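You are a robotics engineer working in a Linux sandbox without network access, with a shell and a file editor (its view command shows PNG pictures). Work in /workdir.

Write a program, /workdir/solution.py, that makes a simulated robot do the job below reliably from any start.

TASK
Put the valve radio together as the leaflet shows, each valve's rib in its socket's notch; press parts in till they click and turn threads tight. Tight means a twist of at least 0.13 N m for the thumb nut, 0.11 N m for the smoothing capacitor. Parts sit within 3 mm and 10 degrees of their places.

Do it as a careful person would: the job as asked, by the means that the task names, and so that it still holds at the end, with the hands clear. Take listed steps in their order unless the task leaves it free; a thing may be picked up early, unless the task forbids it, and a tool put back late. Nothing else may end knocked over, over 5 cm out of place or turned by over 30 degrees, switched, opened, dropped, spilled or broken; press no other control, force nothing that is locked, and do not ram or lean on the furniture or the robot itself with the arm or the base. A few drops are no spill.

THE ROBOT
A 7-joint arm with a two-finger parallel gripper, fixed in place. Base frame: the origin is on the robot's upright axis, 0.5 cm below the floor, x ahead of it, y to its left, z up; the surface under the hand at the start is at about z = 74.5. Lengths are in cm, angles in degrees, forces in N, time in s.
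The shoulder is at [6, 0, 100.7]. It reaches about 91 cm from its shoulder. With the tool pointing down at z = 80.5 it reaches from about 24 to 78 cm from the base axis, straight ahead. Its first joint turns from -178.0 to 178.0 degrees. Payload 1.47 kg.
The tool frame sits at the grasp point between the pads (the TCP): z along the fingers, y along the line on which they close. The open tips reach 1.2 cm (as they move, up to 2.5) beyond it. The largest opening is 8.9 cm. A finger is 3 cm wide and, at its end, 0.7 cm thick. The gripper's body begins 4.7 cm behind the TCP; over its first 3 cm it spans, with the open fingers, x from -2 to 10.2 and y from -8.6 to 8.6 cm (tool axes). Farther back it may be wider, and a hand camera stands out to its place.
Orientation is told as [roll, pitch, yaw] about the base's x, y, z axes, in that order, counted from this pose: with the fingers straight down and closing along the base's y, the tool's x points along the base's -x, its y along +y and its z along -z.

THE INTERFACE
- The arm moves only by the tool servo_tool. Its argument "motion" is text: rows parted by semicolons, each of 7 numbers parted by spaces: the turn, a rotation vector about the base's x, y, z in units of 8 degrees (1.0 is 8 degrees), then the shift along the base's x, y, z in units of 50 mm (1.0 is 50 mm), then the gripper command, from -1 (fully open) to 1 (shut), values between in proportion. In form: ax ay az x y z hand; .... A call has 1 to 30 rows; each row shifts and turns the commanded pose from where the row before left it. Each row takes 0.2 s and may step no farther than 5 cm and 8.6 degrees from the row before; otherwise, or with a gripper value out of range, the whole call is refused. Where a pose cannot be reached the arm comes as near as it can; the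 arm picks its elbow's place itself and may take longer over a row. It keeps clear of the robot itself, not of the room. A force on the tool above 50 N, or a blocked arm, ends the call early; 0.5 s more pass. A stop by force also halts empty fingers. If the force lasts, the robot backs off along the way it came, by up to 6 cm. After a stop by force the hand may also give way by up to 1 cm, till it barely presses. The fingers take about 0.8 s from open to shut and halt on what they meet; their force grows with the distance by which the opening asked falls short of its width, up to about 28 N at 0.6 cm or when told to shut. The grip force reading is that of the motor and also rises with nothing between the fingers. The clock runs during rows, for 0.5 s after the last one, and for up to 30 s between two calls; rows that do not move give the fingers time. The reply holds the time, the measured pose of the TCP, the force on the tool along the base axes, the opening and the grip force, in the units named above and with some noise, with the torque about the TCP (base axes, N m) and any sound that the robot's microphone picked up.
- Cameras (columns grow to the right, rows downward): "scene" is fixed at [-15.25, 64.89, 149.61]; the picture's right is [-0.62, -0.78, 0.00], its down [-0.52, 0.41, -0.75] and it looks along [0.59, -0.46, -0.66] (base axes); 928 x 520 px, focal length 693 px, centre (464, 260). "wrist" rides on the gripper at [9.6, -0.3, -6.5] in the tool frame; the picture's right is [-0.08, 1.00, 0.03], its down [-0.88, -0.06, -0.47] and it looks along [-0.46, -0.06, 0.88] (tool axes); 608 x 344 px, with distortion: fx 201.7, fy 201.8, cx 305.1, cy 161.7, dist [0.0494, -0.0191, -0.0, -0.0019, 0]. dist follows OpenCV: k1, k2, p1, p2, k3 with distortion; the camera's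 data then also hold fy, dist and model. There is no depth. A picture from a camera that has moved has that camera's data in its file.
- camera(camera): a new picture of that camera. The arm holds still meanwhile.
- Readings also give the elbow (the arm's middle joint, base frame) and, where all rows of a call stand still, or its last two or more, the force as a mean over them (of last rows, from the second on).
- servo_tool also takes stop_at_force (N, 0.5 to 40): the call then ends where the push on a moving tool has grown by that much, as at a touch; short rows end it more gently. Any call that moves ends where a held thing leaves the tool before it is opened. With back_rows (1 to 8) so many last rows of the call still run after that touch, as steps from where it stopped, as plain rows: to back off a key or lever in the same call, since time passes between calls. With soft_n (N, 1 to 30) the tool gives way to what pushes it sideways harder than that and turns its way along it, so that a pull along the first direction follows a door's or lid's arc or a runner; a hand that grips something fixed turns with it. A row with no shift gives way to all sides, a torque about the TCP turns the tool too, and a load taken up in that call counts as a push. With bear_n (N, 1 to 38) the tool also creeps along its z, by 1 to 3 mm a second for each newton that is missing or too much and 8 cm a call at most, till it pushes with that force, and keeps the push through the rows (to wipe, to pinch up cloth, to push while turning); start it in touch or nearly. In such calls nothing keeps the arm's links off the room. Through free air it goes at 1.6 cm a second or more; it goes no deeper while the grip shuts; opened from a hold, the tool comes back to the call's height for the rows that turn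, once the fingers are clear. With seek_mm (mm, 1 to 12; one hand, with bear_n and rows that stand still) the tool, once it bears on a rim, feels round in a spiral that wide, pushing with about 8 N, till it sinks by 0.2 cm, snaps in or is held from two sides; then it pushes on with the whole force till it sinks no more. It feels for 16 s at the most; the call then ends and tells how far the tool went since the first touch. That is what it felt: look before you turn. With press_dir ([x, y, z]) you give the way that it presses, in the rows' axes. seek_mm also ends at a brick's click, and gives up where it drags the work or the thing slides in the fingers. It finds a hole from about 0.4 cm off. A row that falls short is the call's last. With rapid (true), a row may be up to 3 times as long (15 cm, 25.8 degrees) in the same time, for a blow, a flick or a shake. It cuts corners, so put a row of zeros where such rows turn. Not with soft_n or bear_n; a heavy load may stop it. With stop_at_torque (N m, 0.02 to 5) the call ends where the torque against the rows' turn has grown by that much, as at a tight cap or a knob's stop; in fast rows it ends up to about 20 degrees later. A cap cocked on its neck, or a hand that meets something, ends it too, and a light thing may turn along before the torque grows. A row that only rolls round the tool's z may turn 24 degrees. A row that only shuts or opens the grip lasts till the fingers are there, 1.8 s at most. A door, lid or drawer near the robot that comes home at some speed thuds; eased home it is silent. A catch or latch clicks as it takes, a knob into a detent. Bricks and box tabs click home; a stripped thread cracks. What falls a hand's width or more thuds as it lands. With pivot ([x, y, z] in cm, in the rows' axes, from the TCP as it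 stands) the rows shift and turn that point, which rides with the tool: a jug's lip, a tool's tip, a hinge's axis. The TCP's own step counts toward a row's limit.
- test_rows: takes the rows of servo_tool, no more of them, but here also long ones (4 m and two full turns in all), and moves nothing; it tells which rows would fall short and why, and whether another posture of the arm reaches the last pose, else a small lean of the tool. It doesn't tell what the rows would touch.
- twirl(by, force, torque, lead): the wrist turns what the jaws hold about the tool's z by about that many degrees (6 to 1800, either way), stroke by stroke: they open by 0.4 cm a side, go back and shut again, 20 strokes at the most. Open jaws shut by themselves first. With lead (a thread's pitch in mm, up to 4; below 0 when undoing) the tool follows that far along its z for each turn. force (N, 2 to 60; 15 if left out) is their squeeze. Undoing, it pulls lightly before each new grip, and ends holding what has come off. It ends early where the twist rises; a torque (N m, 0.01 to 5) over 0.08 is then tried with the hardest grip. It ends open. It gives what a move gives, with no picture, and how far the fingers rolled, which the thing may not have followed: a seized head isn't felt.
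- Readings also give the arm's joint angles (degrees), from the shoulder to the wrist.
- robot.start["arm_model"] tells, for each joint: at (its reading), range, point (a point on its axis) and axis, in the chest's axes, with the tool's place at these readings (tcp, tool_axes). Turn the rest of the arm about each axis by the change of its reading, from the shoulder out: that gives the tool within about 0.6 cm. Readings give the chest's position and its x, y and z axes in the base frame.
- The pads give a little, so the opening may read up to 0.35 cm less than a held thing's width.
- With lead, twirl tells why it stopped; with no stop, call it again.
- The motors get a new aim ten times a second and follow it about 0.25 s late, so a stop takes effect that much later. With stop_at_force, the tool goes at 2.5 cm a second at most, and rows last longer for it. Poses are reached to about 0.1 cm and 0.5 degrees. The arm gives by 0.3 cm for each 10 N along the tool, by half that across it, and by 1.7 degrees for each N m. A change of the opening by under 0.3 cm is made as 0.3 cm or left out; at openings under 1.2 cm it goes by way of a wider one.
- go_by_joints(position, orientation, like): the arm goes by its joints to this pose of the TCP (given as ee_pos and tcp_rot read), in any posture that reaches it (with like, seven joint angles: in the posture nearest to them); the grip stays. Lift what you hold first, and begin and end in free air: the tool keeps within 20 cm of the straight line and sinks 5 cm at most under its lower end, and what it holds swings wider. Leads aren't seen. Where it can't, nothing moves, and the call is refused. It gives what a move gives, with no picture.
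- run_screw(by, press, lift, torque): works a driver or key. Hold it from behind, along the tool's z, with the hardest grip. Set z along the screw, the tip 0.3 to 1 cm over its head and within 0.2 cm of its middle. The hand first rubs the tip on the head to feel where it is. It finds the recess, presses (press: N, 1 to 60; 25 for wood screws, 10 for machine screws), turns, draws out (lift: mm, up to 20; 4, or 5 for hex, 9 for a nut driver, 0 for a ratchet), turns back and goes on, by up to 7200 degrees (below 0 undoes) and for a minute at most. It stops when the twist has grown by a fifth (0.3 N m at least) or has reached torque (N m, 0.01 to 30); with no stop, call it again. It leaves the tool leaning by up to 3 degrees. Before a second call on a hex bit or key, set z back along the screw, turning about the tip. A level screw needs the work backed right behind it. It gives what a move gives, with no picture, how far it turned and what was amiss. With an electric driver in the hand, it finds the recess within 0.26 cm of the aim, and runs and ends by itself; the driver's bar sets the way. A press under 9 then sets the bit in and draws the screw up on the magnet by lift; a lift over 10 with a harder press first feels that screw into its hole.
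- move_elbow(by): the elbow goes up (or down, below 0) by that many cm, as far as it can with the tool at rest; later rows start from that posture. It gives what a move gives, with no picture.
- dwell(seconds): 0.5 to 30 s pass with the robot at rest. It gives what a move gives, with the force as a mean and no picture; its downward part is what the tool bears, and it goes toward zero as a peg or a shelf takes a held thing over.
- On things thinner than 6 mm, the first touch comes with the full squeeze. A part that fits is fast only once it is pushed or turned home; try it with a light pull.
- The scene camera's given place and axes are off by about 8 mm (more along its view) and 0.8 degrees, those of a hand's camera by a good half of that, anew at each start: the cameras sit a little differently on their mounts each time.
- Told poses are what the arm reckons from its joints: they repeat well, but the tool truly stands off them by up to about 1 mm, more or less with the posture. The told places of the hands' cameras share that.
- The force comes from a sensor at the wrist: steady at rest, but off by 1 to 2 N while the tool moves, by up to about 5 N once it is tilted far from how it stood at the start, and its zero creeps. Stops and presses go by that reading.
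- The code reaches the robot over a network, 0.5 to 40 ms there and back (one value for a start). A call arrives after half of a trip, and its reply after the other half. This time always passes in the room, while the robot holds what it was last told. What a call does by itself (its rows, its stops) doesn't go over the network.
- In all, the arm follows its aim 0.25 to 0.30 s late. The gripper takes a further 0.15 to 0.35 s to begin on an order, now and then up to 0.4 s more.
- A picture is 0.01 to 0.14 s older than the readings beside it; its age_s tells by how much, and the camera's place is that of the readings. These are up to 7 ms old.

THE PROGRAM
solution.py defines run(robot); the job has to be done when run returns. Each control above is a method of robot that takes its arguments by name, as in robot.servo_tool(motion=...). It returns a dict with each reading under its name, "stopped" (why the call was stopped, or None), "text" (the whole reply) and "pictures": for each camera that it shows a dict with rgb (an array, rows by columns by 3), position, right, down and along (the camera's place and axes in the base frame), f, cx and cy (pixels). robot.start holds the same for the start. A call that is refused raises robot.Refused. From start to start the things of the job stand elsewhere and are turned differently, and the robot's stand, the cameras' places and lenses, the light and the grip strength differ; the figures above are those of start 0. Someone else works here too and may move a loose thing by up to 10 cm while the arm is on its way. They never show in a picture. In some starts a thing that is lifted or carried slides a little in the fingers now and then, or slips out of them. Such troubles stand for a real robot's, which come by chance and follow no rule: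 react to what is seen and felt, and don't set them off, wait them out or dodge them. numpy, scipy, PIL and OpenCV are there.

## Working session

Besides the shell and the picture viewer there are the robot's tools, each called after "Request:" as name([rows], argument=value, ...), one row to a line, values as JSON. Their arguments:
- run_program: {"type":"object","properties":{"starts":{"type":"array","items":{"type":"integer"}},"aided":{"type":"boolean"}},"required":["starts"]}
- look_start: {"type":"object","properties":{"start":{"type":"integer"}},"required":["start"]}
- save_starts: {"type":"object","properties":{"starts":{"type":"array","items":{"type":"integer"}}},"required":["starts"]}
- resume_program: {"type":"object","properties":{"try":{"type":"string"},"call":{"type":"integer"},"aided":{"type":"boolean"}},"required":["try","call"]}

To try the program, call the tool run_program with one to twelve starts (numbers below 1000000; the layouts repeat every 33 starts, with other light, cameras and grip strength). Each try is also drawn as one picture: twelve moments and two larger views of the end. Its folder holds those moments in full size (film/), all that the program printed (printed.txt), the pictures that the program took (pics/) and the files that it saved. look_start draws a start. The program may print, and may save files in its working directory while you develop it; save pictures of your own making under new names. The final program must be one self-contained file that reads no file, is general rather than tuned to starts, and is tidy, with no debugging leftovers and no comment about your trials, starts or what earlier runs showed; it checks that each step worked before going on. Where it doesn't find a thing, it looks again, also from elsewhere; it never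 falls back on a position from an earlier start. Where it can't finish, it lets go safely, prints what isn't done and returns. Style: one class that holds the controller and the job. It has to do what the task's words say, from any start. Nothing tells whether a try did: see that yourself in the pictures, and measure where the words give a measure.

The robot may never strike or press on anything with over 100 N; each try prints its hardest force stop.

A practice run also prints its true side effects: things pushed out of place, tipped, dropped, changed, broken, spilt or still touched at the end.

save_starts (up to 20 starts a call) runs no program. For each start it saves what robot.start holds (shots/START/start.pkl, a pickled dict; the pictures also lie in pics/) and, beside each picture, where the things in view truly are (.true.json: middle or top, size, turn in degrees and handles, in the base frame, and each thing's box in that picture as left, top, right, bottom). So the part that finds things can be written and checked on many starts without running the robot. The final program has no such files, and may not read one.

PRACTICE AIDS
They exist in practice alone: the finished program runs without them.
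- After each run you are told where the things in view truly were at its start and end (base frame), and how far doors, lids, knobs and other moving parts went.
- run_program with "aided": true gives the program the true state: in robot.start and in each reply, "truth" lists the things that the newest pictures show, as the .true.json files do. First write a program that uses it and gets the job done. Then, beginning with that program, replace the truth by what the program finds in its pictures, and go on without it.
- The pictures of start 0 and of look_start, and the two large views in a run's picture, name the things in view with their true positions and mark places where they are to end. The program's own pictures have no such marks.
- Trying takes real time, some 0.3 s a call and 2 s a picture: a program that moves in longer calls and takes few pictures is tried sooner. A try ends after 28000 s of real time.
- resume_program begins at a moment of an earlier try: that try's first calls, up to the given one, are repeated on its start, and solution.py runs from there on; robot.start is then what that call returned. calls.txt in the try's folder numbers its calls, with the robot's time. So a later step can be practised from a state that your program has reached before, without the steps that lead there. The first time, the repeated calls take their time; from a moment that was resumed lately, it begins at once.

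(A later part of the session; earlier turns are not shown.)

```bash
cd /workdir && cat src/i_handle.py src/y_job.py src/z_dev.py; cat dev/exp.py build.sh
```

```text
    def rib_scores(self, valve, picture):
        """For each turn of a valve by 3 degrees: how clearly a picture shows a white rib between
        dark flanks there. It is -1 for the sides that the picture doesn't show."""
        marks = [turn(Z, angle)[:3, 1] * -radius + z * Z for z in (1.3, 1.55, 1.8)
                 for angle, radius in ((0, 1.5), (-30, 1.2), (30, 1.2))]
        points = np.array([apply(valve.pose @ spin @ grow(self.scale), marks)
                           for spin in turn(Z, np.arange(0, 360, 3))])
        colours, shown = sample(picture, picture.image, points)
        white, left, right = colours.min(2).reshape(-1, 3, 3).mean(1).T
        seen = apply(inv(picture.pose), points[:, 0])
        outward = unit((points[:, 0] - valve.pose[:3, 3]) * (1, 1, 0))
        sight = unit(picture.pose[:3, 3] - points[:, 0])
        shown = shown.all(1) & (cast(self.around(picture, valve), seen)[0] > 1) & (lean(sight) > 17)
        shown &= np.sum(outward * unit(sight * (1, 1, 0)), 1) > 0.72
        scores = ndimage.gaussian_filter1d(white, 1, mode="wrap") / (np.maximum(left, right) + 15)
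        return np.where(shown, scores, -1)

    def find_rib(self, valve):
        """Turns a standing valve's pose to match its rib; tells whether any side showed the rib."""
        scores = np.max([self.rib_scores(valve, picture) for picture in valve.pictures], 0)
        bearings = heading(-valve.pose[:3, 1]) + np.arange(0, 360, 3)
        while scores.max() < 1.8 and scores.min() < 0:
            bearing = bearings[ndimage.gaussian_filter1d(1.0 * (scores < 0), 7, mode="wrap").argmax()]
            picture = self.look_at(valve.pose[:3, 3] + 2 * Z, 16, bearing, 38)
            tried = np.where(np.abs(wrap(bearings - bearing)) < 25, 0, -1)
            scores = np.max([scores, tried, self.rib_scores(valve, picture)], 0)
        log("rib", scores.max(), (scores > 0).mean())  #dev
        valve.pose = valve.pose @ turn(Z, 3 * scores.argmax())
        return scores.max() > 1.45

    def read_dial(self, dial):
        """Turns the dial's pose to match its print, whose red pointer is left of the middle."""
        tries = [self.refine(Record(kind="dial", pose=dial.pose @ shift(x * X)), dial.pictures)
                 for x in (-1, 0, 1)]
        dial.pose = max(tries, key=lambda seen: seen.grade).pose
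        grid = level_grid((0, 0), 1.8, 0.05, 0.5)
        face = plan_view(dial.pictures, [picture.image for picture in dial.pictures],
                         apply(dial.pose, grid * self.scale))[0].mean(0)
        red = -ndimage.gaussian_filter1d(face[:, 0] - face[:, 1], 3, order=2)
        pointer = grid[0, red.argmax(), 0]
        log("pointer", pointer, red.max(), [round(float(t.grade), 2) for t in tries])  #dev
        if not 0.45 < abs(pointer) < 1.15:
            raise RuntimeError("the dial's pointer was not seen")
        dial.pose = dial.pose @ turn(Z, 180 * (pointer > 0))

    def loose(self, kind):
        parts = [thing for thing in self.things if thing.kind == kind and not hasattr(thing, "seat")]
        return sorted(parts, key=lambda p: (lean(p.pose[:3, 2]) > 20, distance(p.pose, self.tool)))

    def forget(self, *gone):
        self.things = [thing for thing in self.things if not any(thing is other for other in gone)]

    def look_round(self, middle):
        """Takes stock anew near a point, where something is not as it was."""
        middle = np.r_[middle[:2], self.table]
        along = heading(self.chassis.pose[:3, 0])
        pictures = self.looks((middle + 7 * turn(Z, bearing)[:3, 0], 26, bearing, 8)
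                              for bearing in along + np.array([30, 150, 270]))
        for thing in [thing for kind in set(KIT) for thing in self.loose(kind)]:
            if norm(self.middle(thing) - middle) < 18:
                seen = self.refine(thing, pictures, (4, 3, 2))
                if seen.views > 1 and seen.grade < 0.15:
                    log("forget", thing.kind, seen.grade)  #dev
                    self.forget(thing)
        self.take_stock(pictures, middle, 24)

    def locate(self, kind):
        """A loose part of a kind, freshly seen from near by; it is searched for if it has gone."""
        for offset in (-11, 11, -5):
            if not self.loose(kind):
                self.survey(offset)
            for part in self.loose(kind)[:1]:
                found = self.close_look(part)
                if found:
                    self.things.append(found)
                    return found
                self.look_round(self.middle(part))
        raise LookupError(f"the {kind} was not found")

    def move_chassis(self, pose):
        self.chassis.pose = pose
        for thing in self.things:
            if hasattr(thing, "seat"):
                thing.pose = pose @ thing.seat

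    def fix_chassis(self, pictures, reaches=(6, 3, 2)):
        """Corrects the chassis's pose by pictures; tells whether they show it about there."""
        seen = self.refine(self.chassis, pictures, reaches, (1, 1, 0.01, 0.01, 0.01, 2))
        log("chassis", seen.grade, seen.support, (seen.pose - self.chassis.pose)[:2, 3], turn_between(self.chassis.pose, seen.pose)[2]); keep_fit("chassis", seen)  #dev
        if seen.support > 0.35:
            self.move_chassis(seen.pose)
        return seen.support > 0.35

    def check_chassis(self):
        """Looks whether the chassis is where it was, and finds it anew if it isn't."""
        middle = self.middle(self.chassis)
        if not self.fix_chassis([self.look_at(middle, 30)]):
            pictures = [self.look_at(middle, 40, bearing, 15) for bearing in (0, 120, 240)]
            score, pose = spot_chassis(pictures, self.shoulder, self.table, self.palette)
            if score > 0.35:
                self.move_chassis(pose)
                self.fix_chassis([self.develop(picture) for picture in pictures], (6, 4, 3, 2))

    # ---- choosing grips

    def grips(self, width, height, spin, slant=0.0, bite=0.0, aside=0.0, costs=0.0):
        """Poses of the tool in a part's frame. The pads pinch it at a height on its axis, with a
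        bite beyond that point; the tool is spun round the axis and slants away from it."""
        back = np.multiply.outer(tip(width * self.scale) - bite, Z)
        poses = (turn(Z, spin) @ shift(height * self.scale * Z) @ turn(Y, slant) @ DOWN
                 @ shift(np.multiply.outer(aside, X) - back))
        return Record(width=width * self.scale, poses=poses, costs=costs + np.zeros(len(poses)))

    def top_grips(self, part):
        """The grips that suit mounting a part. A valve's rib is to face the camera."""
        form = HANDLING[part.kind]
        if part.kind == "fuse":
            return self.end_grips(part, (0,))
        if part.kind == "dial":
            spin, bite = combos((0, 180), (0, -0.45))
            return self.grips(form.width, form.tips, spin, 0, bite, costs=-6 * bite)
        if part.kind in VALVES:
            spin = np.arange(40.0, 141, 10)
            return self.grips(form.width, form.tips, spin, costs=((spin - 90) / 60) ** 2)
        width = 1.12 if part.kind == "plug" else form.width
        return self.grips(width, form.tips, np.arange(0.0, 360, form.repeat))

    def end_grips(self, part, slants):
        """The grips that take a lying part by its two ends."""
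        holds = [(0.1, -0.1), (0,)] if part.kind == "fuse" else [(0.4, 0.7, 1.0), (0, -0.5, 0.5)]
        spin, slant, bite, aside = combos((0, 180), slants, *holds)
        length = np.ptp(MODELS[part.kind].points[:, 2])
        grips = self.grips(length, 0, spin, slant, bite, aside, 4 * (bite.max() - bite) + abs(aside))
        level = shift(self.middle(part)) @ turn(Z, heading(part.pose[:3, 2]) + 90)
        grips.poses = inv(part.pose) @ level @ grips.poses
        return grips

    def side_grips(self, part, slants):
        """The grips that take a part as it rests, at these slants to its axis."""
        form, lying = HANDLING[part.kind], 20 < lean(part.pose[:3, 2]) < 160
        rolls = (0, -8, 8, -16, 16, -22, 22) if lying else range(0, 360, 15)
        if part.kind == "can":
            rolls = (0,) if lying else range(0, 360, 90)
        roll, slant, flip, bite, aside = combos(rolls, slants, (-1, 1), (0.3, 0.5, 0.75, 1.0, 1.3),
                                                (0, -0.4, 0.4, -0.8, 0.8))
        spin = lying * heading(part.pose[2, :2]) + roll + 90 * (1 - flip)
        grips = self.grips(form.width, form.side, spin, slant * flip, bite, aside)
        grips.costs += 1.5 / np.minimum(bite, 1.5 - np.abs(aside)) + lying * (roll / 12) ** 2
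        return grips

    def handle_grips(self, width, spins):
        """The grips on the plug's handle that just keep clear of its disc."""
        spin, slant, aside = combos(spins, range(-56, 57, 8), np.arange(-0.6, 0.65, 0.05))
        sine, cosine = np.sin(np.radians(slant)), np.cos(np.radians(slant))
        bite = (0.9 * self.scale - 1.5 * np.abs(sine) + aside * sine) / cosine
        costs = np.where(bite > -0.55, np.exp(-2 * bite) + np.abs(aside), np.inf)
        return self.grips(width, 2.8, spin, slant, bite, aside, costs)

    def seats(self, kind, place):
        """The poses that a part may have in its place on the chassis."""
        poses = (self.chassis.pose @ shift(np.multiply(place, self.scale))
                 @ turn(Z, np.arange(0, 360, HANDLING[kind].repeat)))
        costs = np.zeros(len(poses))
        if kind == "fuse":
            way, roll = combos((0, 1), (0, -10, 10, -20, 20, -30, 30))
            poses = poses[way.astype(int)] @ turn(Z, 90) @ turn(X, 90) @ turn(Z, roll)
            costs = np.abs(roll) / 10
        return Record(poses=poses, costs=costs, floor=0.0, room=-0.1)

    def free_spots(self, part, stance):
        """Poses in which a part rests, tilted as in a stance, on open table within easy reach."""
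        spots = self.plan[::5, ::5].reshape(-1, 3)
        reach = norm((spots - self.shoulder)[:, :2])
        keep = (self.from_edge(spots) > 6) & (reach > 32) & (reach < 66)
        keep &= self.grounds(spots[None])[0][2][0]
        spots, reach = spots[keep], reach[keep]
        room = self.room(spots[:, None] + 1.5 * Z, 0.0, [part], 99)
        sheet = gap_to(MODELS["leaflet"], apply(inv(self.leaflet.pose), spots + 10 * Z), 0.0)
        faults = [(8 - room) / 2, (np.abs(reach - 48) - 8) / 6, (12 - self.from_edge(spots)) / 5,
                  (18 - sheet) / 5]
        costs = norm(spots - self.middle(part)) / 30 + np.maximum(faults, 0).sum(0)
        costs[room < 3.5] = np.inf
        at, angle = combos(np.argsort(costs)[:80], range(0, 360, 20)).astype(int)
        stance = shift(-stance[:3, 3]) @ stance
        points = apply(stance, MODELS[part.kind].points * self.scale)
        rest = shift([*-points.mean(0)[:2], -points[:, 2].min()]) @ stance
        return Record(poses=shift(spots[at]) @ turn(Z, angle) @ rest, costs=costs[at],
                      floor=0.0, room=0.35)

    def rightings(self, part):
        """Grips and goals, the best first, that stand a part up where it is easily taken."""
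        tilt = lean(part.pose[:3, 2])
        if part.kind == "plug":
            block = self.loose("block")[0]
            place = np.multiply((*BLOCK_HOLES["plug"], BLOCK_TOP - 0.85), self.scale)
            hole = Record(poses=block.pose @ shift(place) @ turn(Z, np.arange(0, 360, 10)),
                          costs=np.zeros(36), floor=BLOCK_TOP * self.scale, room=0.0)
            yield self.handle_grips(1.12, (0, 180)), hole
            if tilt < 60:
                yield self.handle_grips(2.15, (90, 270)), hole
            for way in (-34, 34):
                yield self.side_grips(part, range(55, 100, 7)), self.free_spots(part, turn(X, way))
        elif tilt > 150:
            yield self.side_grips(part, range(115, 151, 7)), self.free_spots(part, turn(X, 90))
            yield self.side_grips(part, range(135, 171, 7)), self.free_spots(part, turn(X, 110))
        elif part.kind not in ("fuse", "dial"):
            slants = (0, 7, 15, 30, 45) if tilt < 20 else range(30, 66, 7)
            yield self.side_grips(part, slants), self.free_spots(part, np.eye(4))
            if part.kind in ("nut", "knob"):
                tipped = turned(part.pose, unit(np.cross(part.pose[:3, 2], Z)), tilt - 34)
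                yield self.side_grips(part, range(50, 86, 7)), self.free_spots(part, tipped)

    def plan_detour(self, part):
        """A plan for standing a part up, or else for laying it where that can be done."""
        spots, open_ = self.free_spots(part, part.pose), part.kind == "fuse"
        for grips, goals in self.rightings(part):
            plan = self.plan_transfer(part, grips, goals)
            if plan:
                return plan
            costs = self.grip_costs(part, grips, goals)
            if costs.min() < np.inf and not np.any(open_):
                poses = spots.poses @ grips.poses[costs.argmin()]
                joints, reached = inverse(self.arm, poses @ shift(-4 * Z))
                open_ = reached & (strain(joints) < 0.5) & (self.arm_room(joints) > 3)
                open_ &= self.hand_room(poses, grips.width + 2, [part], 9) > 1.5
        spots.costs += np.where(open_, 0, 20)
        choices = [self.side_grips(part, range(50, 141, 10))] * (part.kind != "fuse")
        choices += [self.end_grips(part, range(-60, 61, 10))] * bool(abs(part.pose[2, 2]) < 0.3)
        return next(filter(None, (self.plan_transfer(part, grips, spots) for grips in choices)), None)

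    def grip_costs(self, part, grips, goals):
        """The grips' costs, by how the tool leans and clears the ground at the part and the goals."""
        open_, shut = (hand_balls(grips.width + margin, self.eye[:3, 3]) for margin in (1.4, 0))
        balls, costs = np.concatenate([open_, shut - (0, 0, 0, 0.1)]), grips.costs
        balls[balls[:, 3] > 1.2, 3] += 0.3
        for pose, floor in ((part.pose, 0.12), (goals.poses[0], goals.floor + 0.05)):
            tools = pose @ grips.poses
            lowest = (tools[:, 2, :3] @ balls[:, :3].T + tools[:, 2, 3:] - balls[:, 3]).min(1)
            tilt = lean(-tools[:, :3, 2])
            costs = np.where((lowest > self.table + floor) & (tilt < 72), costs + (tilt / 55) ** 2, np.inf)
        return costs

    def grip_room(self, part, width, poses):
        """The room for the open hand at poses round a part, and on its way there."""
        return np.min([self.hand_room(way, width, [part], 9)
                       for way in (poses, poses @ shift(-3 * Z))], 0)

    def plan_transfer(self, part, grips, goals, most_roll=180.0):
        """A grip with which the part can be taken from where it is and left at one of the goals."""
        best, costs = None, self.grip_costs(part, grips, goals)
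        taking, leaving = (functools.partial(self.grip_room, part, grips.width + margin)
                           for margin in (1.4, 0.9))
        least = -0.1 if part.kind == "fuse" else 0.05 if self.setbacks else 0.4
        for _ in range(10):
< truncated lines 255-404 >
...kind, left, "of", form.entry); self.snap()  #dev
            if form.firm < left < form.entry + 0.6 and part.kind != "fuse":
                self.stay(3, bear_n=9, seek_mm=3)
                left = (self.tool - home)[2, 3]
                log("after seek", (self.tool - home)[:3, 3])  #dev
            self.check_grip()
            if left < form.firm or self.clicked:
                return
            self.rise(1.0)
        raise RuntimeError(f"the {part.kind} does not go into its seat")

    @property
    def clicked(self):
        return "snap" in self.sounds or "click" in self.sounds

    def press(self, forces):
        """Bears down harder and harder, while keeping the push straight, till there is a click."""
        start, moved = self.tool, np.zeros(3)
        for force in forces:
            if self.clicked or (start - self.tool)[2, 3] > 0.9:
                break
            step = ((start - self.tool)[:3, 3] + 0.015 * np.array(self.state["force"])) * (1, 1, 0)
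            moved += step
            if force <= 38:
                self.run_rows([np.r_[0, 0, 0, step]] + [np.zeros(6)] * 3, bear_n=force)
            else:
                step[2] = -0.03 * np.clip(force - self.state["force"][2], 0, 8)
                self.run_rows([np.r_[0, 0, 0, step / 3]] * 3)
            log("after bear", force, (self.tool - start)[:3, 3], np.array(self.state["force"]))  #dev
        self.run_rows([np.r_[0, 0, 0, -moved / 4]] * 4, bear_n=1.5)

    def push_on(self, part, forces):
        """Presses on a part with the shut fingers; gives how far above its place it then is."""
        top = apply(part.pose, MODELS[part.kind].points * self.scale)[:, 2].max()
        ends = apply(self.tool, [(x, 0, tip(0)) for x in (-1.4, 1.4)])
        on_corner = np.ptp(ends[:, 2]) > 0.2 and part.kind not in (*VALVES, "fuse")
        end = ends[ends[:, 2].argmin()] if on_corner else ends.mean(0)
        goal = shift(np.r_[self.middle(part)[:2], top] - end) @ self.tool
        self.glide(shift(2.5 * Z) @ goal, step=1.5)
        self.open_to(0.0)
        self.glide(shift(1.2 * Z) @ goal, step=1.0)
        left = self.lower_to(goal, 3)
        log("top at", left)  #dev
        if forces and -0.3 < left < HANDLING[part.kind].firm + 0.2:
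            self.press(forces)
            left = (self.tool - goal)[2, 3]
        self.rise(3)
        return left

    def screw(self, part):
        """Turns a part till it is tight, in strokes that keep the hand's camera and the forearm
        away from the shoulder."""
        for _ in range(22):
            if abs(self.joints[2] + 8) > 16:
                self.command("move_elbow", by=10)
            back = np.clip(self.joints[6] + 100, 100, 180)
            self.run_rows([np.r_[back / 9 * Z, 0, 0, 0]] * 9)
            stopped = self.command("twirl", by=165, force=20, lead=1.2,
                                   torque=TIGHT[part.kind] + 0.05)
            if "twist" in str(stopped):
                return True
        return False

    def reach_round(self, part):
        """Brings the open fingers round a part in its seat."""
        self.open_to(part.width + 0.9)
        if distance(self.tool, part.hold.pose) > 0.5:
            self.travel(part.hold.pose @ shift(-4.5 * Z), part.hold.joints)
            self.feel_to(part.hold.pose, 6, 0.4)

    def pull_on(self, part):
        """Grips a mounted part again and tries it with a light pull; if it is loose, keeps it."""
        self.reach_round(part)
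        self.held = part
        self.stay()
        if self.feel_to(shift(1.5 * Z) @ self.aim, 4) < 0.9:
            del part.seat
            self.rise(HANDLING[part.kind].entry)
            raise RuntimeError(f"the {part.kind} is not fast")
        self.glide(part.hold.pose, step=0.2)
        self.let_go(part, 0.9)

    def insert(self, kind, place):
        """Brings a part into its seat, and presses it in or starts its thread."""
        part, plan = self.make_ready(kind, place)
        keep_state(self, "s%04d" % _N[0])  #dev
        seat = inv(self.chassis.pose) @ plan.goal
        self.take(part, plan)
        self.travel(shift((HANDLING[kind].entry + 2.5) * Z) @ plan.leave.pose, plan.leave.joints)
        self.sounds = ""
        self.lead_in(part, seat)
        part.seat, part.place, part.hold = seat, place, Record(pose=self.tool, joints=self.joints)
        if kind in TIGHT:
            self.run_rows([np.r_[15 * Z, 0, 0, 0]] * 6, bear_n=3)
            self.run_rows([np.r_[-15 * Z, 0, 0, 0]] * 11, bear_n=5, stop_at_torque=0.12)
        elif kind not in ("fuse", "dial"):
            self.press((8, 16) if kind == "shield" else (8, 16, 24))
        part.pose, part.hold = self.chassis.pose @ seat, Record(pose=self.tool, joints=self.joints)
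        return part

    def mount(self, kind, place):
        """Does one step of the leaflet, or what is left of it, and feels whether the part is home."""
        placed = [thing for thing in self.things
                  if hasattr(thing, "seat") and (thing.kind, thing.place) == (kind, place)]
        part = placed[0] if placed else self.insert(kind, place)
        self.reach_round(part)
        tight = kind in TIGHT and self.screw(part)
        self.let_go(part, 0.9)
        forces = (8, 16, 24, 31, 38, 38, 44) * (kind in CLICKING and not self.clicked)
        left = self.push_on(part, forces)
        if forces and left < -0.3:  # the fingers may have slid off it
            left = self.push_on(part, ())
        log("DONE", kind, tight or self.clicked, left)  #dev
        if left < -0.3:
            self.forget(part)
            self.lost = self.middle(part)
            raise RuntimeError(f"the {kind} is not in its place")
        fast = self.clicked if kind in CLICKING else tight or kind not in TIGHT
        if not fast or left > (0.45 if self.clicked else 0.28):
            self.pull_on(part)
            self.doubts.append(f"the {kind} holds, but may not be fully home")
        elif self.clicked:
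            self.felt_offset += 0.3 * min(left, 0.2)
        if kind == "dial":
            rest = Record(kind="rest", pose=shift(-REST_TOP * Z) @ part.way_back.goal)
            rest = self.close_look(rest, False) or rest
            self.things.append(rest)

    # ---- setbacks and the whole job

    def get_clear(self):
        """Frees the hand after a step has gone wrong; a loose part that it holds is put back."""
        self.stay(3)
        if self.held and self.state["opening"] < 0.6:
            self.lost = self.tool[:3, 3]
            self.forget(self.held)
            self.open_to(2.0)
        elif hasattr(self.held, "seat"):
            self.open_to(self.held.width + 0.9)
        if fold(self.joints[None])[0] > 177:
            self.command("move_elbow", by=5)
        for by in (3, -1):
            if "robot" not in str(self.run_rows(self.rows_through([shift(4 * Z) @ self.tool], 1))):
                break
            self.command("move_elbow", by=by)  # the arm is too near its own body
        if self.held:
            self.put_down(self.held, self.held.way_back, 2.5)

    def recover(self):
        self.failures.append(self.bound_for)
        self.get_clear()
        if not self.unknown_height:
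            self.check_chassis()
        if self.lost is not None:
            middle, self.lost = self.lost, None
            self.look_round(middle)

    def attempt(self, step, *arguments):
        """Does a step; after a setback, looks what is amiss and tries again."""
        self.failures = []
        for self.setbacks in itertools.count():
            try:
                if self.setbacks:
                    self.recover()
                return step(*arguments)
            except RuntimeError as trouble:
                import traceback; log("TROUBLE", trouble, [(f.name, f.lineno) for f in traceback.extract_tb(trouble.__traceback__)][1:])  #dev
                keep_state(self, "t%04d" % _N[0])  #dev
                if self.setbacks >= 6:
                    raise
                continue  #dev
                print(f"Trying again, as {trouble}.")

    def withdraw(self):
        """Sets down whatever is still held, and lifts the hand away from the work."""
        try:
            self.get_clear()
        except RuntimeError:
            if self.held:
                self.feel_to(shift((self.table - self.tool[2, 3]) * Z) @ self.tool, 3, 0.4)
                self.open_to(self.held.width + 1.4)
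        self.run_rows(self.rows_through([self.raised(self.tool, 20)], 1.5))

    def build(self):
        steps = list(STEPS)
        try:
            self.attempt(self.find_chassis)
            self.attempt(self.survey)
            self.unknown_height = 0.0
            while steps:
                self.attempt(self.mount, *steps[0])
                del steps[0]
        except (RuntimeError, LookupError) as trouble:
            import traceback; log("GIVE UP", traceback.format_exc())  #dev
            print(f"Stopped, as {trouble}. Not done:", ", ".join(kind for kind, _ in steps))
        for doubt in self.doubts:
            print(f"Not certain: {doubt}.")
        self.withdraw()


def run(robot):
    RadioBuilder(robot).build()
import pickle as _pk, time as _tm
_T0 = _tm.time(); _LOG = [None]; _B = [None]; _N = [0]
np.set_printoptions(precision=2, suppress=True, linewidth=200)
def log(*a):
    if _LOG[0] is None: print(*[round(float(x), 2) if isinstance(x, (float, np.floating)) else x for x in a]); return
    print("[%d %.0f/%.0f]" % (_N[0], _B[0].state["t"], _tm.time() - _T0), *[round(float(x), 2) if isinstance(x, (float, np.floating)) else x for x in a], file=_LOG[0], flush=True)
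def keep(name, pictures):
    if _LOG[0]: _pk.dump([Record(rgb=p.rgb, told=p.told, hand=p.hand) for p in pictures], open(name + ".pkl", "wb"))
def keep_state(b, name="state"):
    class P(_pk.Pickler):
        def reducer_override(s, o):
            if isinstance(o, Record) and hasattr(o, "kind"): return Record, (), {k: v for k, v in o.__dict__.items() if k not in ("fit", "pictures")}
            return NotImplemented
    if _LOG[0]:
        with open(name + ".pkl", "wb") as f: P(f).dump({k: v for k, v in b.__dict__.items() if k not in ("robot", "chart", "overview")})
class _Spy:
    def __init__(s, r): s._r = r; s.start = r.start; s.Refused = r.Refused
    def __getattr__(s, n):
        def call(**k):
            _N[0] += 1
            try: r = getattr(s._r, n)(**k)
            except s.Refused as e:
                _N[0] -= 1; log("REFUSED", n, _B[0].joints, np.array(k.get("like", 0)), str(e)[:60]); raise
            if "ee_pos" in r:
                extra = {a: b for a, b in r.items() if a not in _PLAIN and b is not None and not a.startswith(("stopped in", "stops so"))}
                opts = {a: b for a, b in k.items() if a not in ("motion", "position", "orientation", "like", "stop_at_force")}
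                if "by as much as was asked" in str(extra.get("stopped")): del extra["stopped"]
                if extra or opts:
                    log("  >", n[:5], opts, "z %.2f F" % r["ee_pos"][2], np.round(r["force"], 1), "T", np.round(r["torque"], 2), "open %.2f" % r["opening"], extra)
                print(_N[0], n, k, "\n", r["text"], file=_TXT[0], flush=True)
            if n == "camera":
                w = r["pictures"][k["camera"]]; _pk.dump(dict(rgb=w["rgb"], told=_B[0].camera_pose(w), opening=_B[0].state["opening"], things=[Record(kind=t.kind, pose=t.pose) for t in _B[0].things], held=_B[0].held and (_B[0].held.kind, _B[0].held.grip)), open("p%04d.pkl" % _N[0], "wb"))
            if "truth" in r: _TRUTH[0] = r["truth"]; print(_N[0], r["truth"], file=_TXT[1], flush=True)
            return r
        return call
def run(robot):
    _LOG[0] = open("log.txt", "w"); _TXT[:] = open("replies.txt", "w"), open("truth.txt", "w"); _B[0] = b = RadioBuilder(_Spy(robot))
    try: b.build()
    except Exception:
        import traceback; log("CRASH", traceback.format_exc()); print("CRASH")
    log("end"); print("real %.0f cpu %.0f" % (_tm.time() - _T0, _tm.process_time()))
def keep_look(b, guess, pictures, c):
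    log("look", guess.kind, [(round(float(getattr(c, "score", -1)), 2), round(float(c.grade), 2), int(lean(c.pose[:3, 2])))], b.middle(c), c.pose[2, :3] if guess.kind == "plug" else "")
    keep_fit("look", c)
_TXT = []; _TRUTH = [None]
_PLAIN = ("t", "ee_pos", "tcp_rot", "force", "torque", "opening", "grasp_force", "joint angles", "elbow", "chest position", "chest axes", "text", "pictures", "truth", "joints allow a turn about the tool's z of", "mean force")
def _gam(im, g=0.7): return (255*(np.clip(im, 0, 255)/255.)**g).astype(np.uint8)
def keep_fit(name, seen):
    if not _LOG[0] or not hasattr(seen, "fit") or not seen.fit.views: return
    p, e = seen.fit.views[0]; px = project(p.lens, apply(inv(p.pose) @ seen.pose @ grow(_B[0].scale), e.points))
    c = (px.min(0) + px.max(0)) / 2; h = max((px.max(0) - px.min(0)).max() / 2 + 14, 25); sc = 150 / h
    M = np.array([[sc, 0, 150 - c[0] * sc], [0, sc, 150 - c[1] * sc]]); im = cv2.warpAffine(_gam(p.image), M, (300, 300), flags=cv2.INTER_CUBIC)
    for a, b, w, n in zip(px, e.found, e.weight, e.across):
        cv2.circle(im, tuple(np.round((M @ [*a, 1]) * 4).astype(int)), 3, (0, 255, 0) if w > 0.3 and abs((a - b) @ n) < 1 else (255, 0, 255), -1, cv2.LINE_AA, 2)
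    cv2.imwrite("f%04d_%s_%s.jpg" % (_N[0], name, seen.kind), im[..., ::-1])

def _drop_test():
    plain_travel, plain_take, plain_attempt = RadioBuilder.travel, RadioBuilder.take, RadioBuilder.attempt
    import sys
    def travel(self, goal, joints):
        if self.held and not self.setbacks and sys._getframe(1).f_code.co_name == "insert":
            rows_of = self.run_rows
            def run_rows(rows, jaw=None, **o):
                at = self.tool[:3, 3] + np.cumsum([r[3:] for r in rows], 0); ok = np.flatnonzero(self.on_deck(at))
                if not len(ok): return rows_of(rows, jaw, **o)
                k = self.dice.choice(ok); rows_of(rows[:k + 1]); del self.run_rows
                log("DROP", self.held.kind, self.tool[:3, 3] - self.table * Z)
                self.stay(2, jaw=1 - 2 * min(self.held.width + 1.0, WIDEST) / WIDEST)
                raise RuntimeError("dropped on purpose")
            self.run_rows = run_rows
            try: return plain_travel(self, goal, joints)
            finally: self.__dict__.pop("run_rows", None)
        return plain_travel(self, goal, joints)
    def attempt(self, step, *a):
        try: return plain_attempt(self, step, *a)
        except Exception as e:
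            import traceback; log("GIVE UP", a[:1], e, [(f.name, f.lineno) for f in traceback.extract_tb(e.__traceback__)][-3:])
            try: self.get_clear()
            except Exception: pass
    RadioBuilder.travel, RadioBuilder.attempt = travel, attempt
_drop_test()
#!/bin/bash
cd /workdir
if [ "$1" = final ]; then cat src/[a-y]_*.py | grep -v '#dev$' > solution.py; else cat src/[a-z]_*.py $1 > solution.py; fi
python3 -c "exec(open('/workdir/solution.py').read())"
```

```bash
cd /workdir && sed -n 245,360p src/i_handle.py; sed -n 1,52p src/y_job.py
```

```text
        return np.min([self.hand_room(way, width, [part], 9)
                       for way in (poses, poses @ shift(-3 * Z))], 0)

    def plan_transfer(self, part, grips, goals, most_roll=180.0):
        """A grip with which the part can be taken from where it is and left at one of the goals."""
        best, costs = None, self.grip_costs(part, grips, goals)
        taking, leaving = (functools.partial(self.grip_room, part, grips.width + margin)
                           for margin in (1.4, 0.9))
        least = -0.1 if part.kind == "fuse" else 0.05 if self.setbacks else 0.4
        for _ in range(10):
            take = self.choose(part.pose @ grips.poses, costs, taking, least, least + 1, 4)
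            if take is None or (best and take.cost > best.cost - 0.5):
                break
            grip = grips.poses[take.index]
            leave = self.choose(goals.poses @ grip, goals.costs, leaving, goals.room, 1.5, 4, most_roll)
            if leave and (best is None or take.cost + leave.cost < best.cost):
                best = Record(take=take, leave=leave, grip=grip, width=grips.width, goals=goals,
                              goal=goals.poses[leave.index], cost=take.cost + leave.cost)
            costs[norm(turn_between(grip, grips.poses)) < 7] = np.inf
        if best: log("plan", part.kind, best.cost, "lean", lean(-best.take.pose[:3, 2]), lean(-best.leave.pose[:3, 2]), "to", best.goal[:3, 3], lean(best.goal[:3, 2]))  #dev
        return best

    # ---- taking and putting down

    def open_to(self, width):
        self.held, self.width = None, min(width, WIDEST)
        self.stay()

    def rise(self, height):
        self.glide(shift(height * Z) @ self.aim, step=1.5)

    def feel_to(self, goal, force, step=0.12):
        """Moves slowly towards a pose till something is touched; gives the way that is left."""
        self.run_rows(self.rows_through([goal], step), stop_at_force=force)
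        return distance(goal, self.tool)

    def lower_to(self, goal, force, beyond=0.4):
        """Lowers the tool till it touches; gives how far above a pose that is."""
        self.feel_to(shift((self.felt_offset - beyond) * Z) @ goal, force)
        return (self.tool - goal)[2, 3] - self.felt_offset

    def take(self, part, plan):
        """Grips a part and lifts it, after a last look to see that it is still there."""
        self.open_to(plan.width + 1.4)
        points = apply(inv(plan.grip), MODELS[part.kind].points * self.scale)
        depth = tip(self.width) - points[np.abs(points[:, 0]) < 2, 2].min(initial=0.4)
        back = shift(-np.clip(depth + 1.0, 3, 5) * Z)
        self.travel(plan.take.pose @ back, plan.take.joints)
        self.stay()
        picture = self.snap()
        seen = self.refine(part, [picture], (5, 3, 2), (0.3, 0.3, 0.01, 0.01, 0.01, 2))
        sight = unit(self.middle(part) - picture.pose[:3, 3])
        aside = norm(np.cross(self.middle(seen) - self.middle(part), sight))
        log("last look", seen.grade, (self.middle(seen) - self.middle(part))[:2]); keep_fit("last", seen)  #dev
        ray = apply(inv(picture.pose), [self.middle(part)])
        hidden = cast(self.around(picture, part)[:-1], ray)[0][0] < 1
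        hidden |= part.kind == "clear" and abs(sight @ part.pose[:3, 2]) > 0.9
        if not hidden and (seen.grade < 0.15 / (1 + self.setbacks) or aside > 0.5):
            raise RuntimeError(f"the {part.kind} has been moved")
        if self.feel_to(plan.take.pose, 6.0, 0.4) > 0.35:
            raise RuntimeError(f"the fingers met something beside the {part.kind}")
        self.stay(jaw=1.0)
        self.held, part.grip, part.width = part, inv(self.tool) @ part.pose, plan.width
        part.grip[1, 3] = inv(plan.grip)[1, 3]
        part.way_back = Record(goal=part.pose, leave=plan.take, goals=Record(floor=0.0))
        self.rise(3)
        self.check_grip()

    def check_grip(self):
        if abs(self.state["opening"] + 0.1 - self.held.width) > 0.4:
            raise RuntimeError(f"the {self.held.kind} is not in the fingers as it should be")

    def see_grip(self, picture):
        """Corrects by a picture how the held part sits in the fingers, in which it may have slid."""
        part, pads = self.held, self.tool @ shift(1.5 * Z)
        part.pose = self.tool @ part.grip
        firm, slid = (self.refine(part, [picture], reaches, np.multiply((1, 0.02, 1, 0.2, 12, 0.2), play), pads)
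                      for reaches, play in (((3, 2), 0.03), ((16, 10, 5, 3, 2), 0.4)))
        log("in hand", part.kind, firm.support, slid.support, (inv(self.tool) @ slid.pose - part.grip)[:3, 3], turn_between(part.grip, inv(self.tool) @ slid.pose)); keep_fit("hand", slid)  #dev
        clear = slid.support > max(1.5 * firm.support, 0.45) and part.kind != "fuse"
        if clear and distance(slid.pose, part.pose) > 0.3:
            log("SLID")  #dev
            part.pose = slid.pose
        if part.kind in VALVES:
            kind, part.kind = part.kind, "rib"
            seen = self.refine(part, [picture], (7, 5, 3, 2), (0.01,) * 5 + (12,), part.pose)
            log("rib turn", seen.support, turn_between(part.pose, seen.pose)); keep_fit("rib", seen)  #dev
            part.kind, part.pose = kind, seen.pose
        part.grip = inv(self.tool) @ part.pose

    def let_go(self, part, margin):
        self.open_to(part.width + margin)
        self.glide(self.aim @ shift(-4.5 * Z), step=1.5)

    def put_down(self, part, plan, height=7.0):
        """Leaves the held part at the plan's goal, on the table or in the block's hole."""
        goal = plan.goal @ inv(part.grip)
        self.travel(shift(height * Z) @ goal, plan.leave.joints)
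        self.check_grip()
        if self.feel_to(shift(1.4 * Z) @ goal, 5, 0.45) > 1.2:
            self.lost = plan.goal[:3, 3]
            raise RuntimeError(f"something is in the way of the {part.kind}")
        left = self.lower_to(goal, 2.5, 0.7)
        for offset in (0.12, -0.12, 0.24, -0.24, 0.36, -0.36) * bool(plan.goals.floor):
            log("hole", left)  #dev
            if left < 0.45:
                break
            aim = shift(offset * plan.goal[:3, 0]) @ goal
            self.glide(shift(0.4 * Z) @ self.aim, shift((left + 0.4) * Z) @ aim, step=0.3)
            left = self.lower_to(aim, 2.5)
        log("put down", left)  #dev
        part.pose = self.tool @ part.grip
        self.let_go(part, 1.4)

    # ---- mounting

    def make_ready(self, kind, place):
        """A part of a kind and a plan for mounting it; if need be it is stood up or moved first."""
        for _ in range(6):
            if kind == "plug":
                self.locate("block")
            part = self.locate(kind)
            ready = kind == "fuse" or lean(part.pose[:3, 2]) < 20
            ready = kind == "dial" or (ready and not self.on_deck(self.middle(part)))
            if kind == "fuse":
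                level = turn(Z, heading(part.pose[:3, 2]) + 90) @ turn(X, 90)
                part.pose = shift(self.middle(part)) @ level
            elif kind == "dial":
                self.read_dial(part)
            elif kind in VALVES and ready:
                ready = self.find_rib(part)
            plan = ready and self.plan_transfer(part, self.top_grips(part), self.seats(kind, place),
                                                40 if kind in TIGHT else 180)
            if plan:
                return part, plan
            keep_state(self, "s%04d" % _N[0])  #dev
            plan = self.plan_detour(part)
            if plan is None:
                raise RuntimeError(f"there is no way to grip the {kind}")
            self.take(part, plan)
            self.put_down(part, plan)
        raise RuntimeError(f"the {kind} does not stay as it is put")

    def lead_in(self, part, seat):
        """Lowers the held part into its seat; if it rests on the rim, feels round and tries anew."""
        form = HANDLING[part.kind]
        for twist in (0, 0, 5, -5):
            goal = seat @ turn(Z, twist * (part.kind in VALVES))
            over = shift((form.entry + 1.5) * Z)
            self.glide(over @ self.chassis.pose @ goal @ inv(part.grip), step=1.0)
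            self.stay()
            self.check_grip()
            picture = self.snap()
            self.see_grip(picture)
            if not self.fix_chassis([picture]) and not self.setbacks:
                raise RuntimeError("the chassis is not where it was")
            home = self.chassis.pose @ goal @ inv(part.grip)
            self.glide(shift(-0.7 * Z) @ over @ home, step=0.4)
            left = self.lower_to(home, 4)
            log("LEFT", part.kind, left, "of", form.entry); self.snap()  #dev
            if form.firm < left < form.entry + 0.6 and part.kind != "fuse":
                self.stay(3, bear_n=9, seek_mm=3)
                left = (self.tool - home)[2, 3]
                log("after seek", (self.tool - home)[:3, 3])  #dev
            self.check_grip()
            if left < form.firm or self.clicked:
```

```bash
cd /workdir && cat dev/lib.py; cat dev/ed.py dev/drops.py dev/lg.sh dev/sum.py; ls runs | tail -30; df -h /workdir | tail -1
```

```text
import glob, pickle, json, os, sys, time
sys.path.insert(0,'/workdir/dev'); os.chdir('/workdir')
from mont import mont
_src=''.join(open(f).read() for f in sorted(glob.glob('/workdir/src/[a-z]_*.py')))
open('/tmp/all_src.py','w').write(_src)
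exec(compile(_src,'/tmp/all_src.py','exec'))
np.set_printoptions(precision=2,suppress=True,linewidth=170)
def gam(im,g=0.7): return (255*(np.clip(im,0,255)/255.)**g).astype(np.uint8)
def draw_fit(p,e,sc=3,box=None,pose=None):
    px=e.pixels if pose is None else project(p.lens,apply(pose,e.points))
    if box is None:
        c=(px.min(0)+px.max(0))/2; h=max((px.max(0)-px.min(0)).max()/2+8,15); box=(c[0]-h,c[1]-h,2*h,2*h); sc=sc*100/(2*h)
    M=np.array([[sc,0,-box[0]*sc],[0,sc,-box[1]*sc]],float)
    im=cv2.warpAffine(gam(p.image),M,(int(round(box[2]*sc)),int(round(box[3]*sc))),flags=cv2.INTER_CUBIC)
    for a,b,w,n in zip(px,e.found,e.weight,e.across):
        good=w>0.3 and abs((a-b)@n)<1
        cv2.circle(im,tuple(np.round((M@[*a,1])*4).astype(int)),4,(0,255,0) if good else (255,0,255),-1,cv2.LINE_AA,2)
    return im
def load_run(d, names=("high","fronts","close","low"), state="state"):
    b=RadioBuilder.__new__(RadioBuilder); b.__dict__.update(pickle.load(open(d+'/%s.pkl'%state,'rb')))
    b.palette=palette_of(np.vstack([b.palette.colours[0],COLOURS[1:]]))
    P={}; b.leaflet=b.things[1]; b.chart=likeness_chart(b.palette.colours[0])
    for n in names:
        P[n]=pickle.load(open(d+'/'+n+'.pkl','rb'))
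        for p in P[n]: p.lens=b.lens; b.develop(p)
    b.chart=likeness_chart(b.palette.colours[0]); return b,P
def survey_dirs():
    out={}
    for d in sorted(glob.glob('runs/*_start*')):
        if os.path.exists(d+'/low.pkl') and os.path.exists(d+'/state.pkl'): out[int(d.split('start')[1])]=d
    return dict(sorted(out.items()))

NAMES={'round shield':'shield','dial plate':'dial','grey radio valve':'grey','red radio valve':'red','gold radio valve':'gold','clear radio valve':'clear','square coil can':'can','cream knob':'knob','thumb nut':'nut','smoothing capacitor':'capacitor','voltage link':'plug','cartridge fuse':'fuse','parts block':'block','radio chassis':'chassis'}
def truth_of(s):
    out=[]
    for f in glob.glob('shots/%d/pics/*.true.json'%(s%33)):
        for t in json.load(open(f))['things']:
            t['kind']=NAMES.get(t['name'],t['name'])
            if not any(t['centre']==o['centre'] for o in out): out.append(t)
    return out

def load23():
    d='runs/007_start23'; C=pickle.load(open(d+'/calib.pkl','rb')); P={}
    class Rb: start=pickle.load(open('shots/23/start.pkl','rb'))
    b=RadioBuilder(Rb); b.gain=np.float32([1,1.03,1.12])*0.85; b.scale=.94; b.table=73.6; b.unknown_height=0
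    b.palette=palette_of(np.vstack([(165,160,160),COLOURS[1:]]))
    b.chassis=Record(kind='chassis',pose=shift([41,30.6,73.6])@turn(Z,-59.4)); b.things=[b.chassis]
    for k in C:
        w=pickle.load(open(f'{d}/{k}.pkl','rb'))['pictures']['wrist']
        P[k]=b.develop(Record(lens=b.lens,rgb=w['rgb'],told=b.camera_pose(w),hand=hand_model(8.9)))
    ch=[p for k,p in P.items() if k[:2]=='ch']; b.calibrate(ch,(8,5,3,2))
    for p in P.values(): b.develop(p)
    b.leaflet=Record(kind='leaflet',pose=b.chassis.pose@shift(60*Y)@turn(X,60)); b.plan=level_grid((41,30),75,.5,b.table); b.inland=b.plan[...,0]*0+9
    b.chart=likeness_chart(b.palette.colours[0]); return b,P

def state_at(run,n,pre='s'):
    d='runs/'+run; f=[f for f in sorted(glob.glob(d+'/%s[0-9]*.pkl'%pre)) if int(f[-8:-4])<=n][-1]
    return load_run(d,(),f.split('/')[-1][:-4])[0]
def pic_at(b,run,n):
    w=pickle.load(open('runs/%s/p%04d.pkl'%(run,n),'rb'))
    p=b.develop(Record(lens=b.lens,rgb=w['rgb'],told=w['told'],hand=hand_model(w['opening']))); p.n=n; p.info=w; return p
def pics_in(b,run,a,z): return [pic_at(b,run,int(f[-8:-4])) for f in sorted(glob.glob('runs/%s/p[0-9]*.pkl'%run)) if a<=int(f[-8:-4])<=z]
def crop(p,pt,half,size=240,g=0.7):
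    pt=np.asarray(pt,float); q=apply(inv(p.pose),pt); c=project(p.lens,q); h=half*200/q[2]; sc=size/2/h
    M=np.array([[-sc,0,size/2+c[0]*sc],[0,-sc,size/2+c[1]*sc]]); return cv2.warpAffine(gam(p.image,g),M,(size,size),flags=cv2.INTER_CUBIC)
def reply(run,n):
    import re
    s='\n'+open('runs/%s/replies.txt'%run).read(); blk=s[s.index('\n%d '%n):][:6000]
    return {k:eval(re.search(r'\n ?%s: (\[.*?\]|[-\d.]+)'%k,blk).group(1)) for k in('ee_pos','tcp_rot','force','torque','opening','grasp_force','joint angles')}
def events(run,word):
    import re
    return [(int(m.group(1)),m.group(2)) for m in re.finditer(r'\[(\d+) [\d/]+\] (%s.*)'%word,open('runs/%s/log.txt'%run).read())]
_TR={}
def truth_at(run,n):
    if run not in _TR: _TR[run]=[l.split(' ',1) for l in open('runs/%s/truth.txt'%run)]
    T=eval([r for k,r in _TR[run] if int(k)<=n][-1])
    if isinstance(T,dict): T=[t for v in T.values() for t in (v['things'] if isinstance(v,dict) else v)]
    for t in T: t['kind']=NAMES.get(t['name'],t['name']); t['centre']=np.array(t['centre'])
    return T
def runs(*pats): return [d[5:] for p in pats for d in sorted(glob.glob('runs/%s*'%p))]
def set_things(b,p):
    b.things=[Record(**t.__dict__) for t in p.info['things']]; b.chassis,b.leaflet=b.things[:2]; b.held=None; b.unknown_height=0
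import glob
def rep(old,new,count=1):
    hits=[f for f in glob.glob('/workdir/src/*.py') if old in open(f).read()]
    assert len(hits)==1,(hits,old)
    s=open(hits[0]).read(); assert count==0 or s.count(old)==count,(s.count(old),old)
    open(hits[0],'w').write(s.replace(old,new))
def fn(name,new):
    """replace a def (function or method) by new text"""
    import re
    hits=[]
    for f in glob.glob('/workdir/src/[a-y]*.py'):
        s=open(f).read(); m=re.search(r'^( *)def %s\('%name,s,re.M)
        if m: hits.append((f,s,m))
    assert len(hits)==1,(name,len(hits))
    f,s,m=hits[0]; ind=len(m.group(1))
    e=re.search(r'\n+(?= {0,%d}\S)|\s*\Z'%ind,s[m.end():])
    end=m.end()+e.start()
    if new.strip(): s=s[:m.start()]+new.strip('\n')+s[end:]
    else: s=s[:m.start()]+s[m.end()+e.end():]
    open(f,'w').write(s)
import re,glob,sys,collections
T=collections.Counter(); F=collections.Counter()
for d in sorted(glob.glob('/workdir/runs/%s*'%sys.argv[1])):
    cur=None; out=[]
    for l in open(d+'/log.txt'):
        m=re.match(r'\[(\d+) [\d/]+\] (DROP|DONE|TROUBLE|GIVE UP|CRASH) ?(.*)',l)
        if not m: continue
        n,k,r=m.groups()
        if k=='DROP':
            cur=[r.split()[0][:4]+'@'+n]; out.append(cur); T[r.split()[0]]+=1; kind=r.split()[0]
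        elif cur and k=='TROUBLE' and 'on purpose' not in r:
            w=re.sub(r'\[.*','',r); w=re.sub(r'.*row \d+: ','',w).split(';')[0]; w=re.sub(r'\b(the|there|is|its|%s)\b ?'%kind,'',w).strip()[:20]
            if cur[-1].split(' ',1)[-1].rstrip('+')==w: cur[-1]+='+'
            else: cur.append(n+' '+w)
        elif k=='GIVE UP' and cur: cur.append('**'+n+' '+re.sub(r'\[.*','',r)[:46]); F[kind]+=1
    print(d[-2:],' || '.join(', '.join(c) for c in out if len(c)>1))
print({k:(F[k],T[k]) for k in T})
#!/bin/bash
# lg.sh rundir from to [width]
awk -v a=$2 -v b=$3 '{n=substr($1,2)+0; if(n>=a && n<=b) print}' /workdir/runs/$1/log.txt | sed -E "s/^\[([0-9]+) [0-9\/]*\]/\1/; s/ +/ /g; s/\[ /[/g; s/ \]/]/g; s/'//g; s/ \{\}//g; s/> servo //" | cut -c1-${4:-170}
import sys,re,glob
for pat in sys.argv[1:]:
  for d in sorted(glob.glob('/workdir/runs/%s*'%pat)):
    out=[];done=[]
    for l in open(d+'/log.txt'):
        m=re.match(r'\[(\d+) [\d/]+\] (.*)',l)
        if not m: continue
        n,t=m.groups()
        if t.startswith('TROUBLE dropped'): pass
        elif t.startswith('TROUBLE'):
            msg,tb=t[8:].rsplit(' [(',1); fs=re.findall(r"'(\w+)'",tb)
            msg=re.sub(r'a move was stopped: (stopped in row \d+: )?|; the commanded.*','',msg)
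            out.append('%s %s <%s>'%(n,msg[:70],'/'.join([f for f in fs if f not in('mount','glide','make_ready')][-3:])))
        elif t.startswith(('SLID','NO RIB','CRASH','forget','REFUSED','POSTURE','GIVE')): out.append(n+' '+t[:7 if t[0] in 'RPC' else 60 if t[0]=='G' else 24].strip())
        elif t.startswith('missing') and t!='missing []': out.append(t)
        elif t.startswith('DONE'):
            _,k,ok,left=t.split()[:4]; done.append(k[:3]+('' if ok=='True' or k in('shield','dial') else '!')+'%d'%round(float(left)*100))
    print('==',d.split('/')[-1],' '.join(done)); 
    if out: print('   '+' | '.join(out))
016_start36
016_start37
016_start38
016_start39
016_start40
016_start41
016_start42
016_start43
016_start44
017_start45
017_start46
017_start47
017_start48
017_start49
017_start50
017_start51
017_start52
017_start53
017_start54
017_start55
017_start56
018_start56
019_start57
019_start58
019_start59
019_start60
019_start61
019_start62
019_start63
019_start64
/dev/vda        252G   23G   60G  28% /
```

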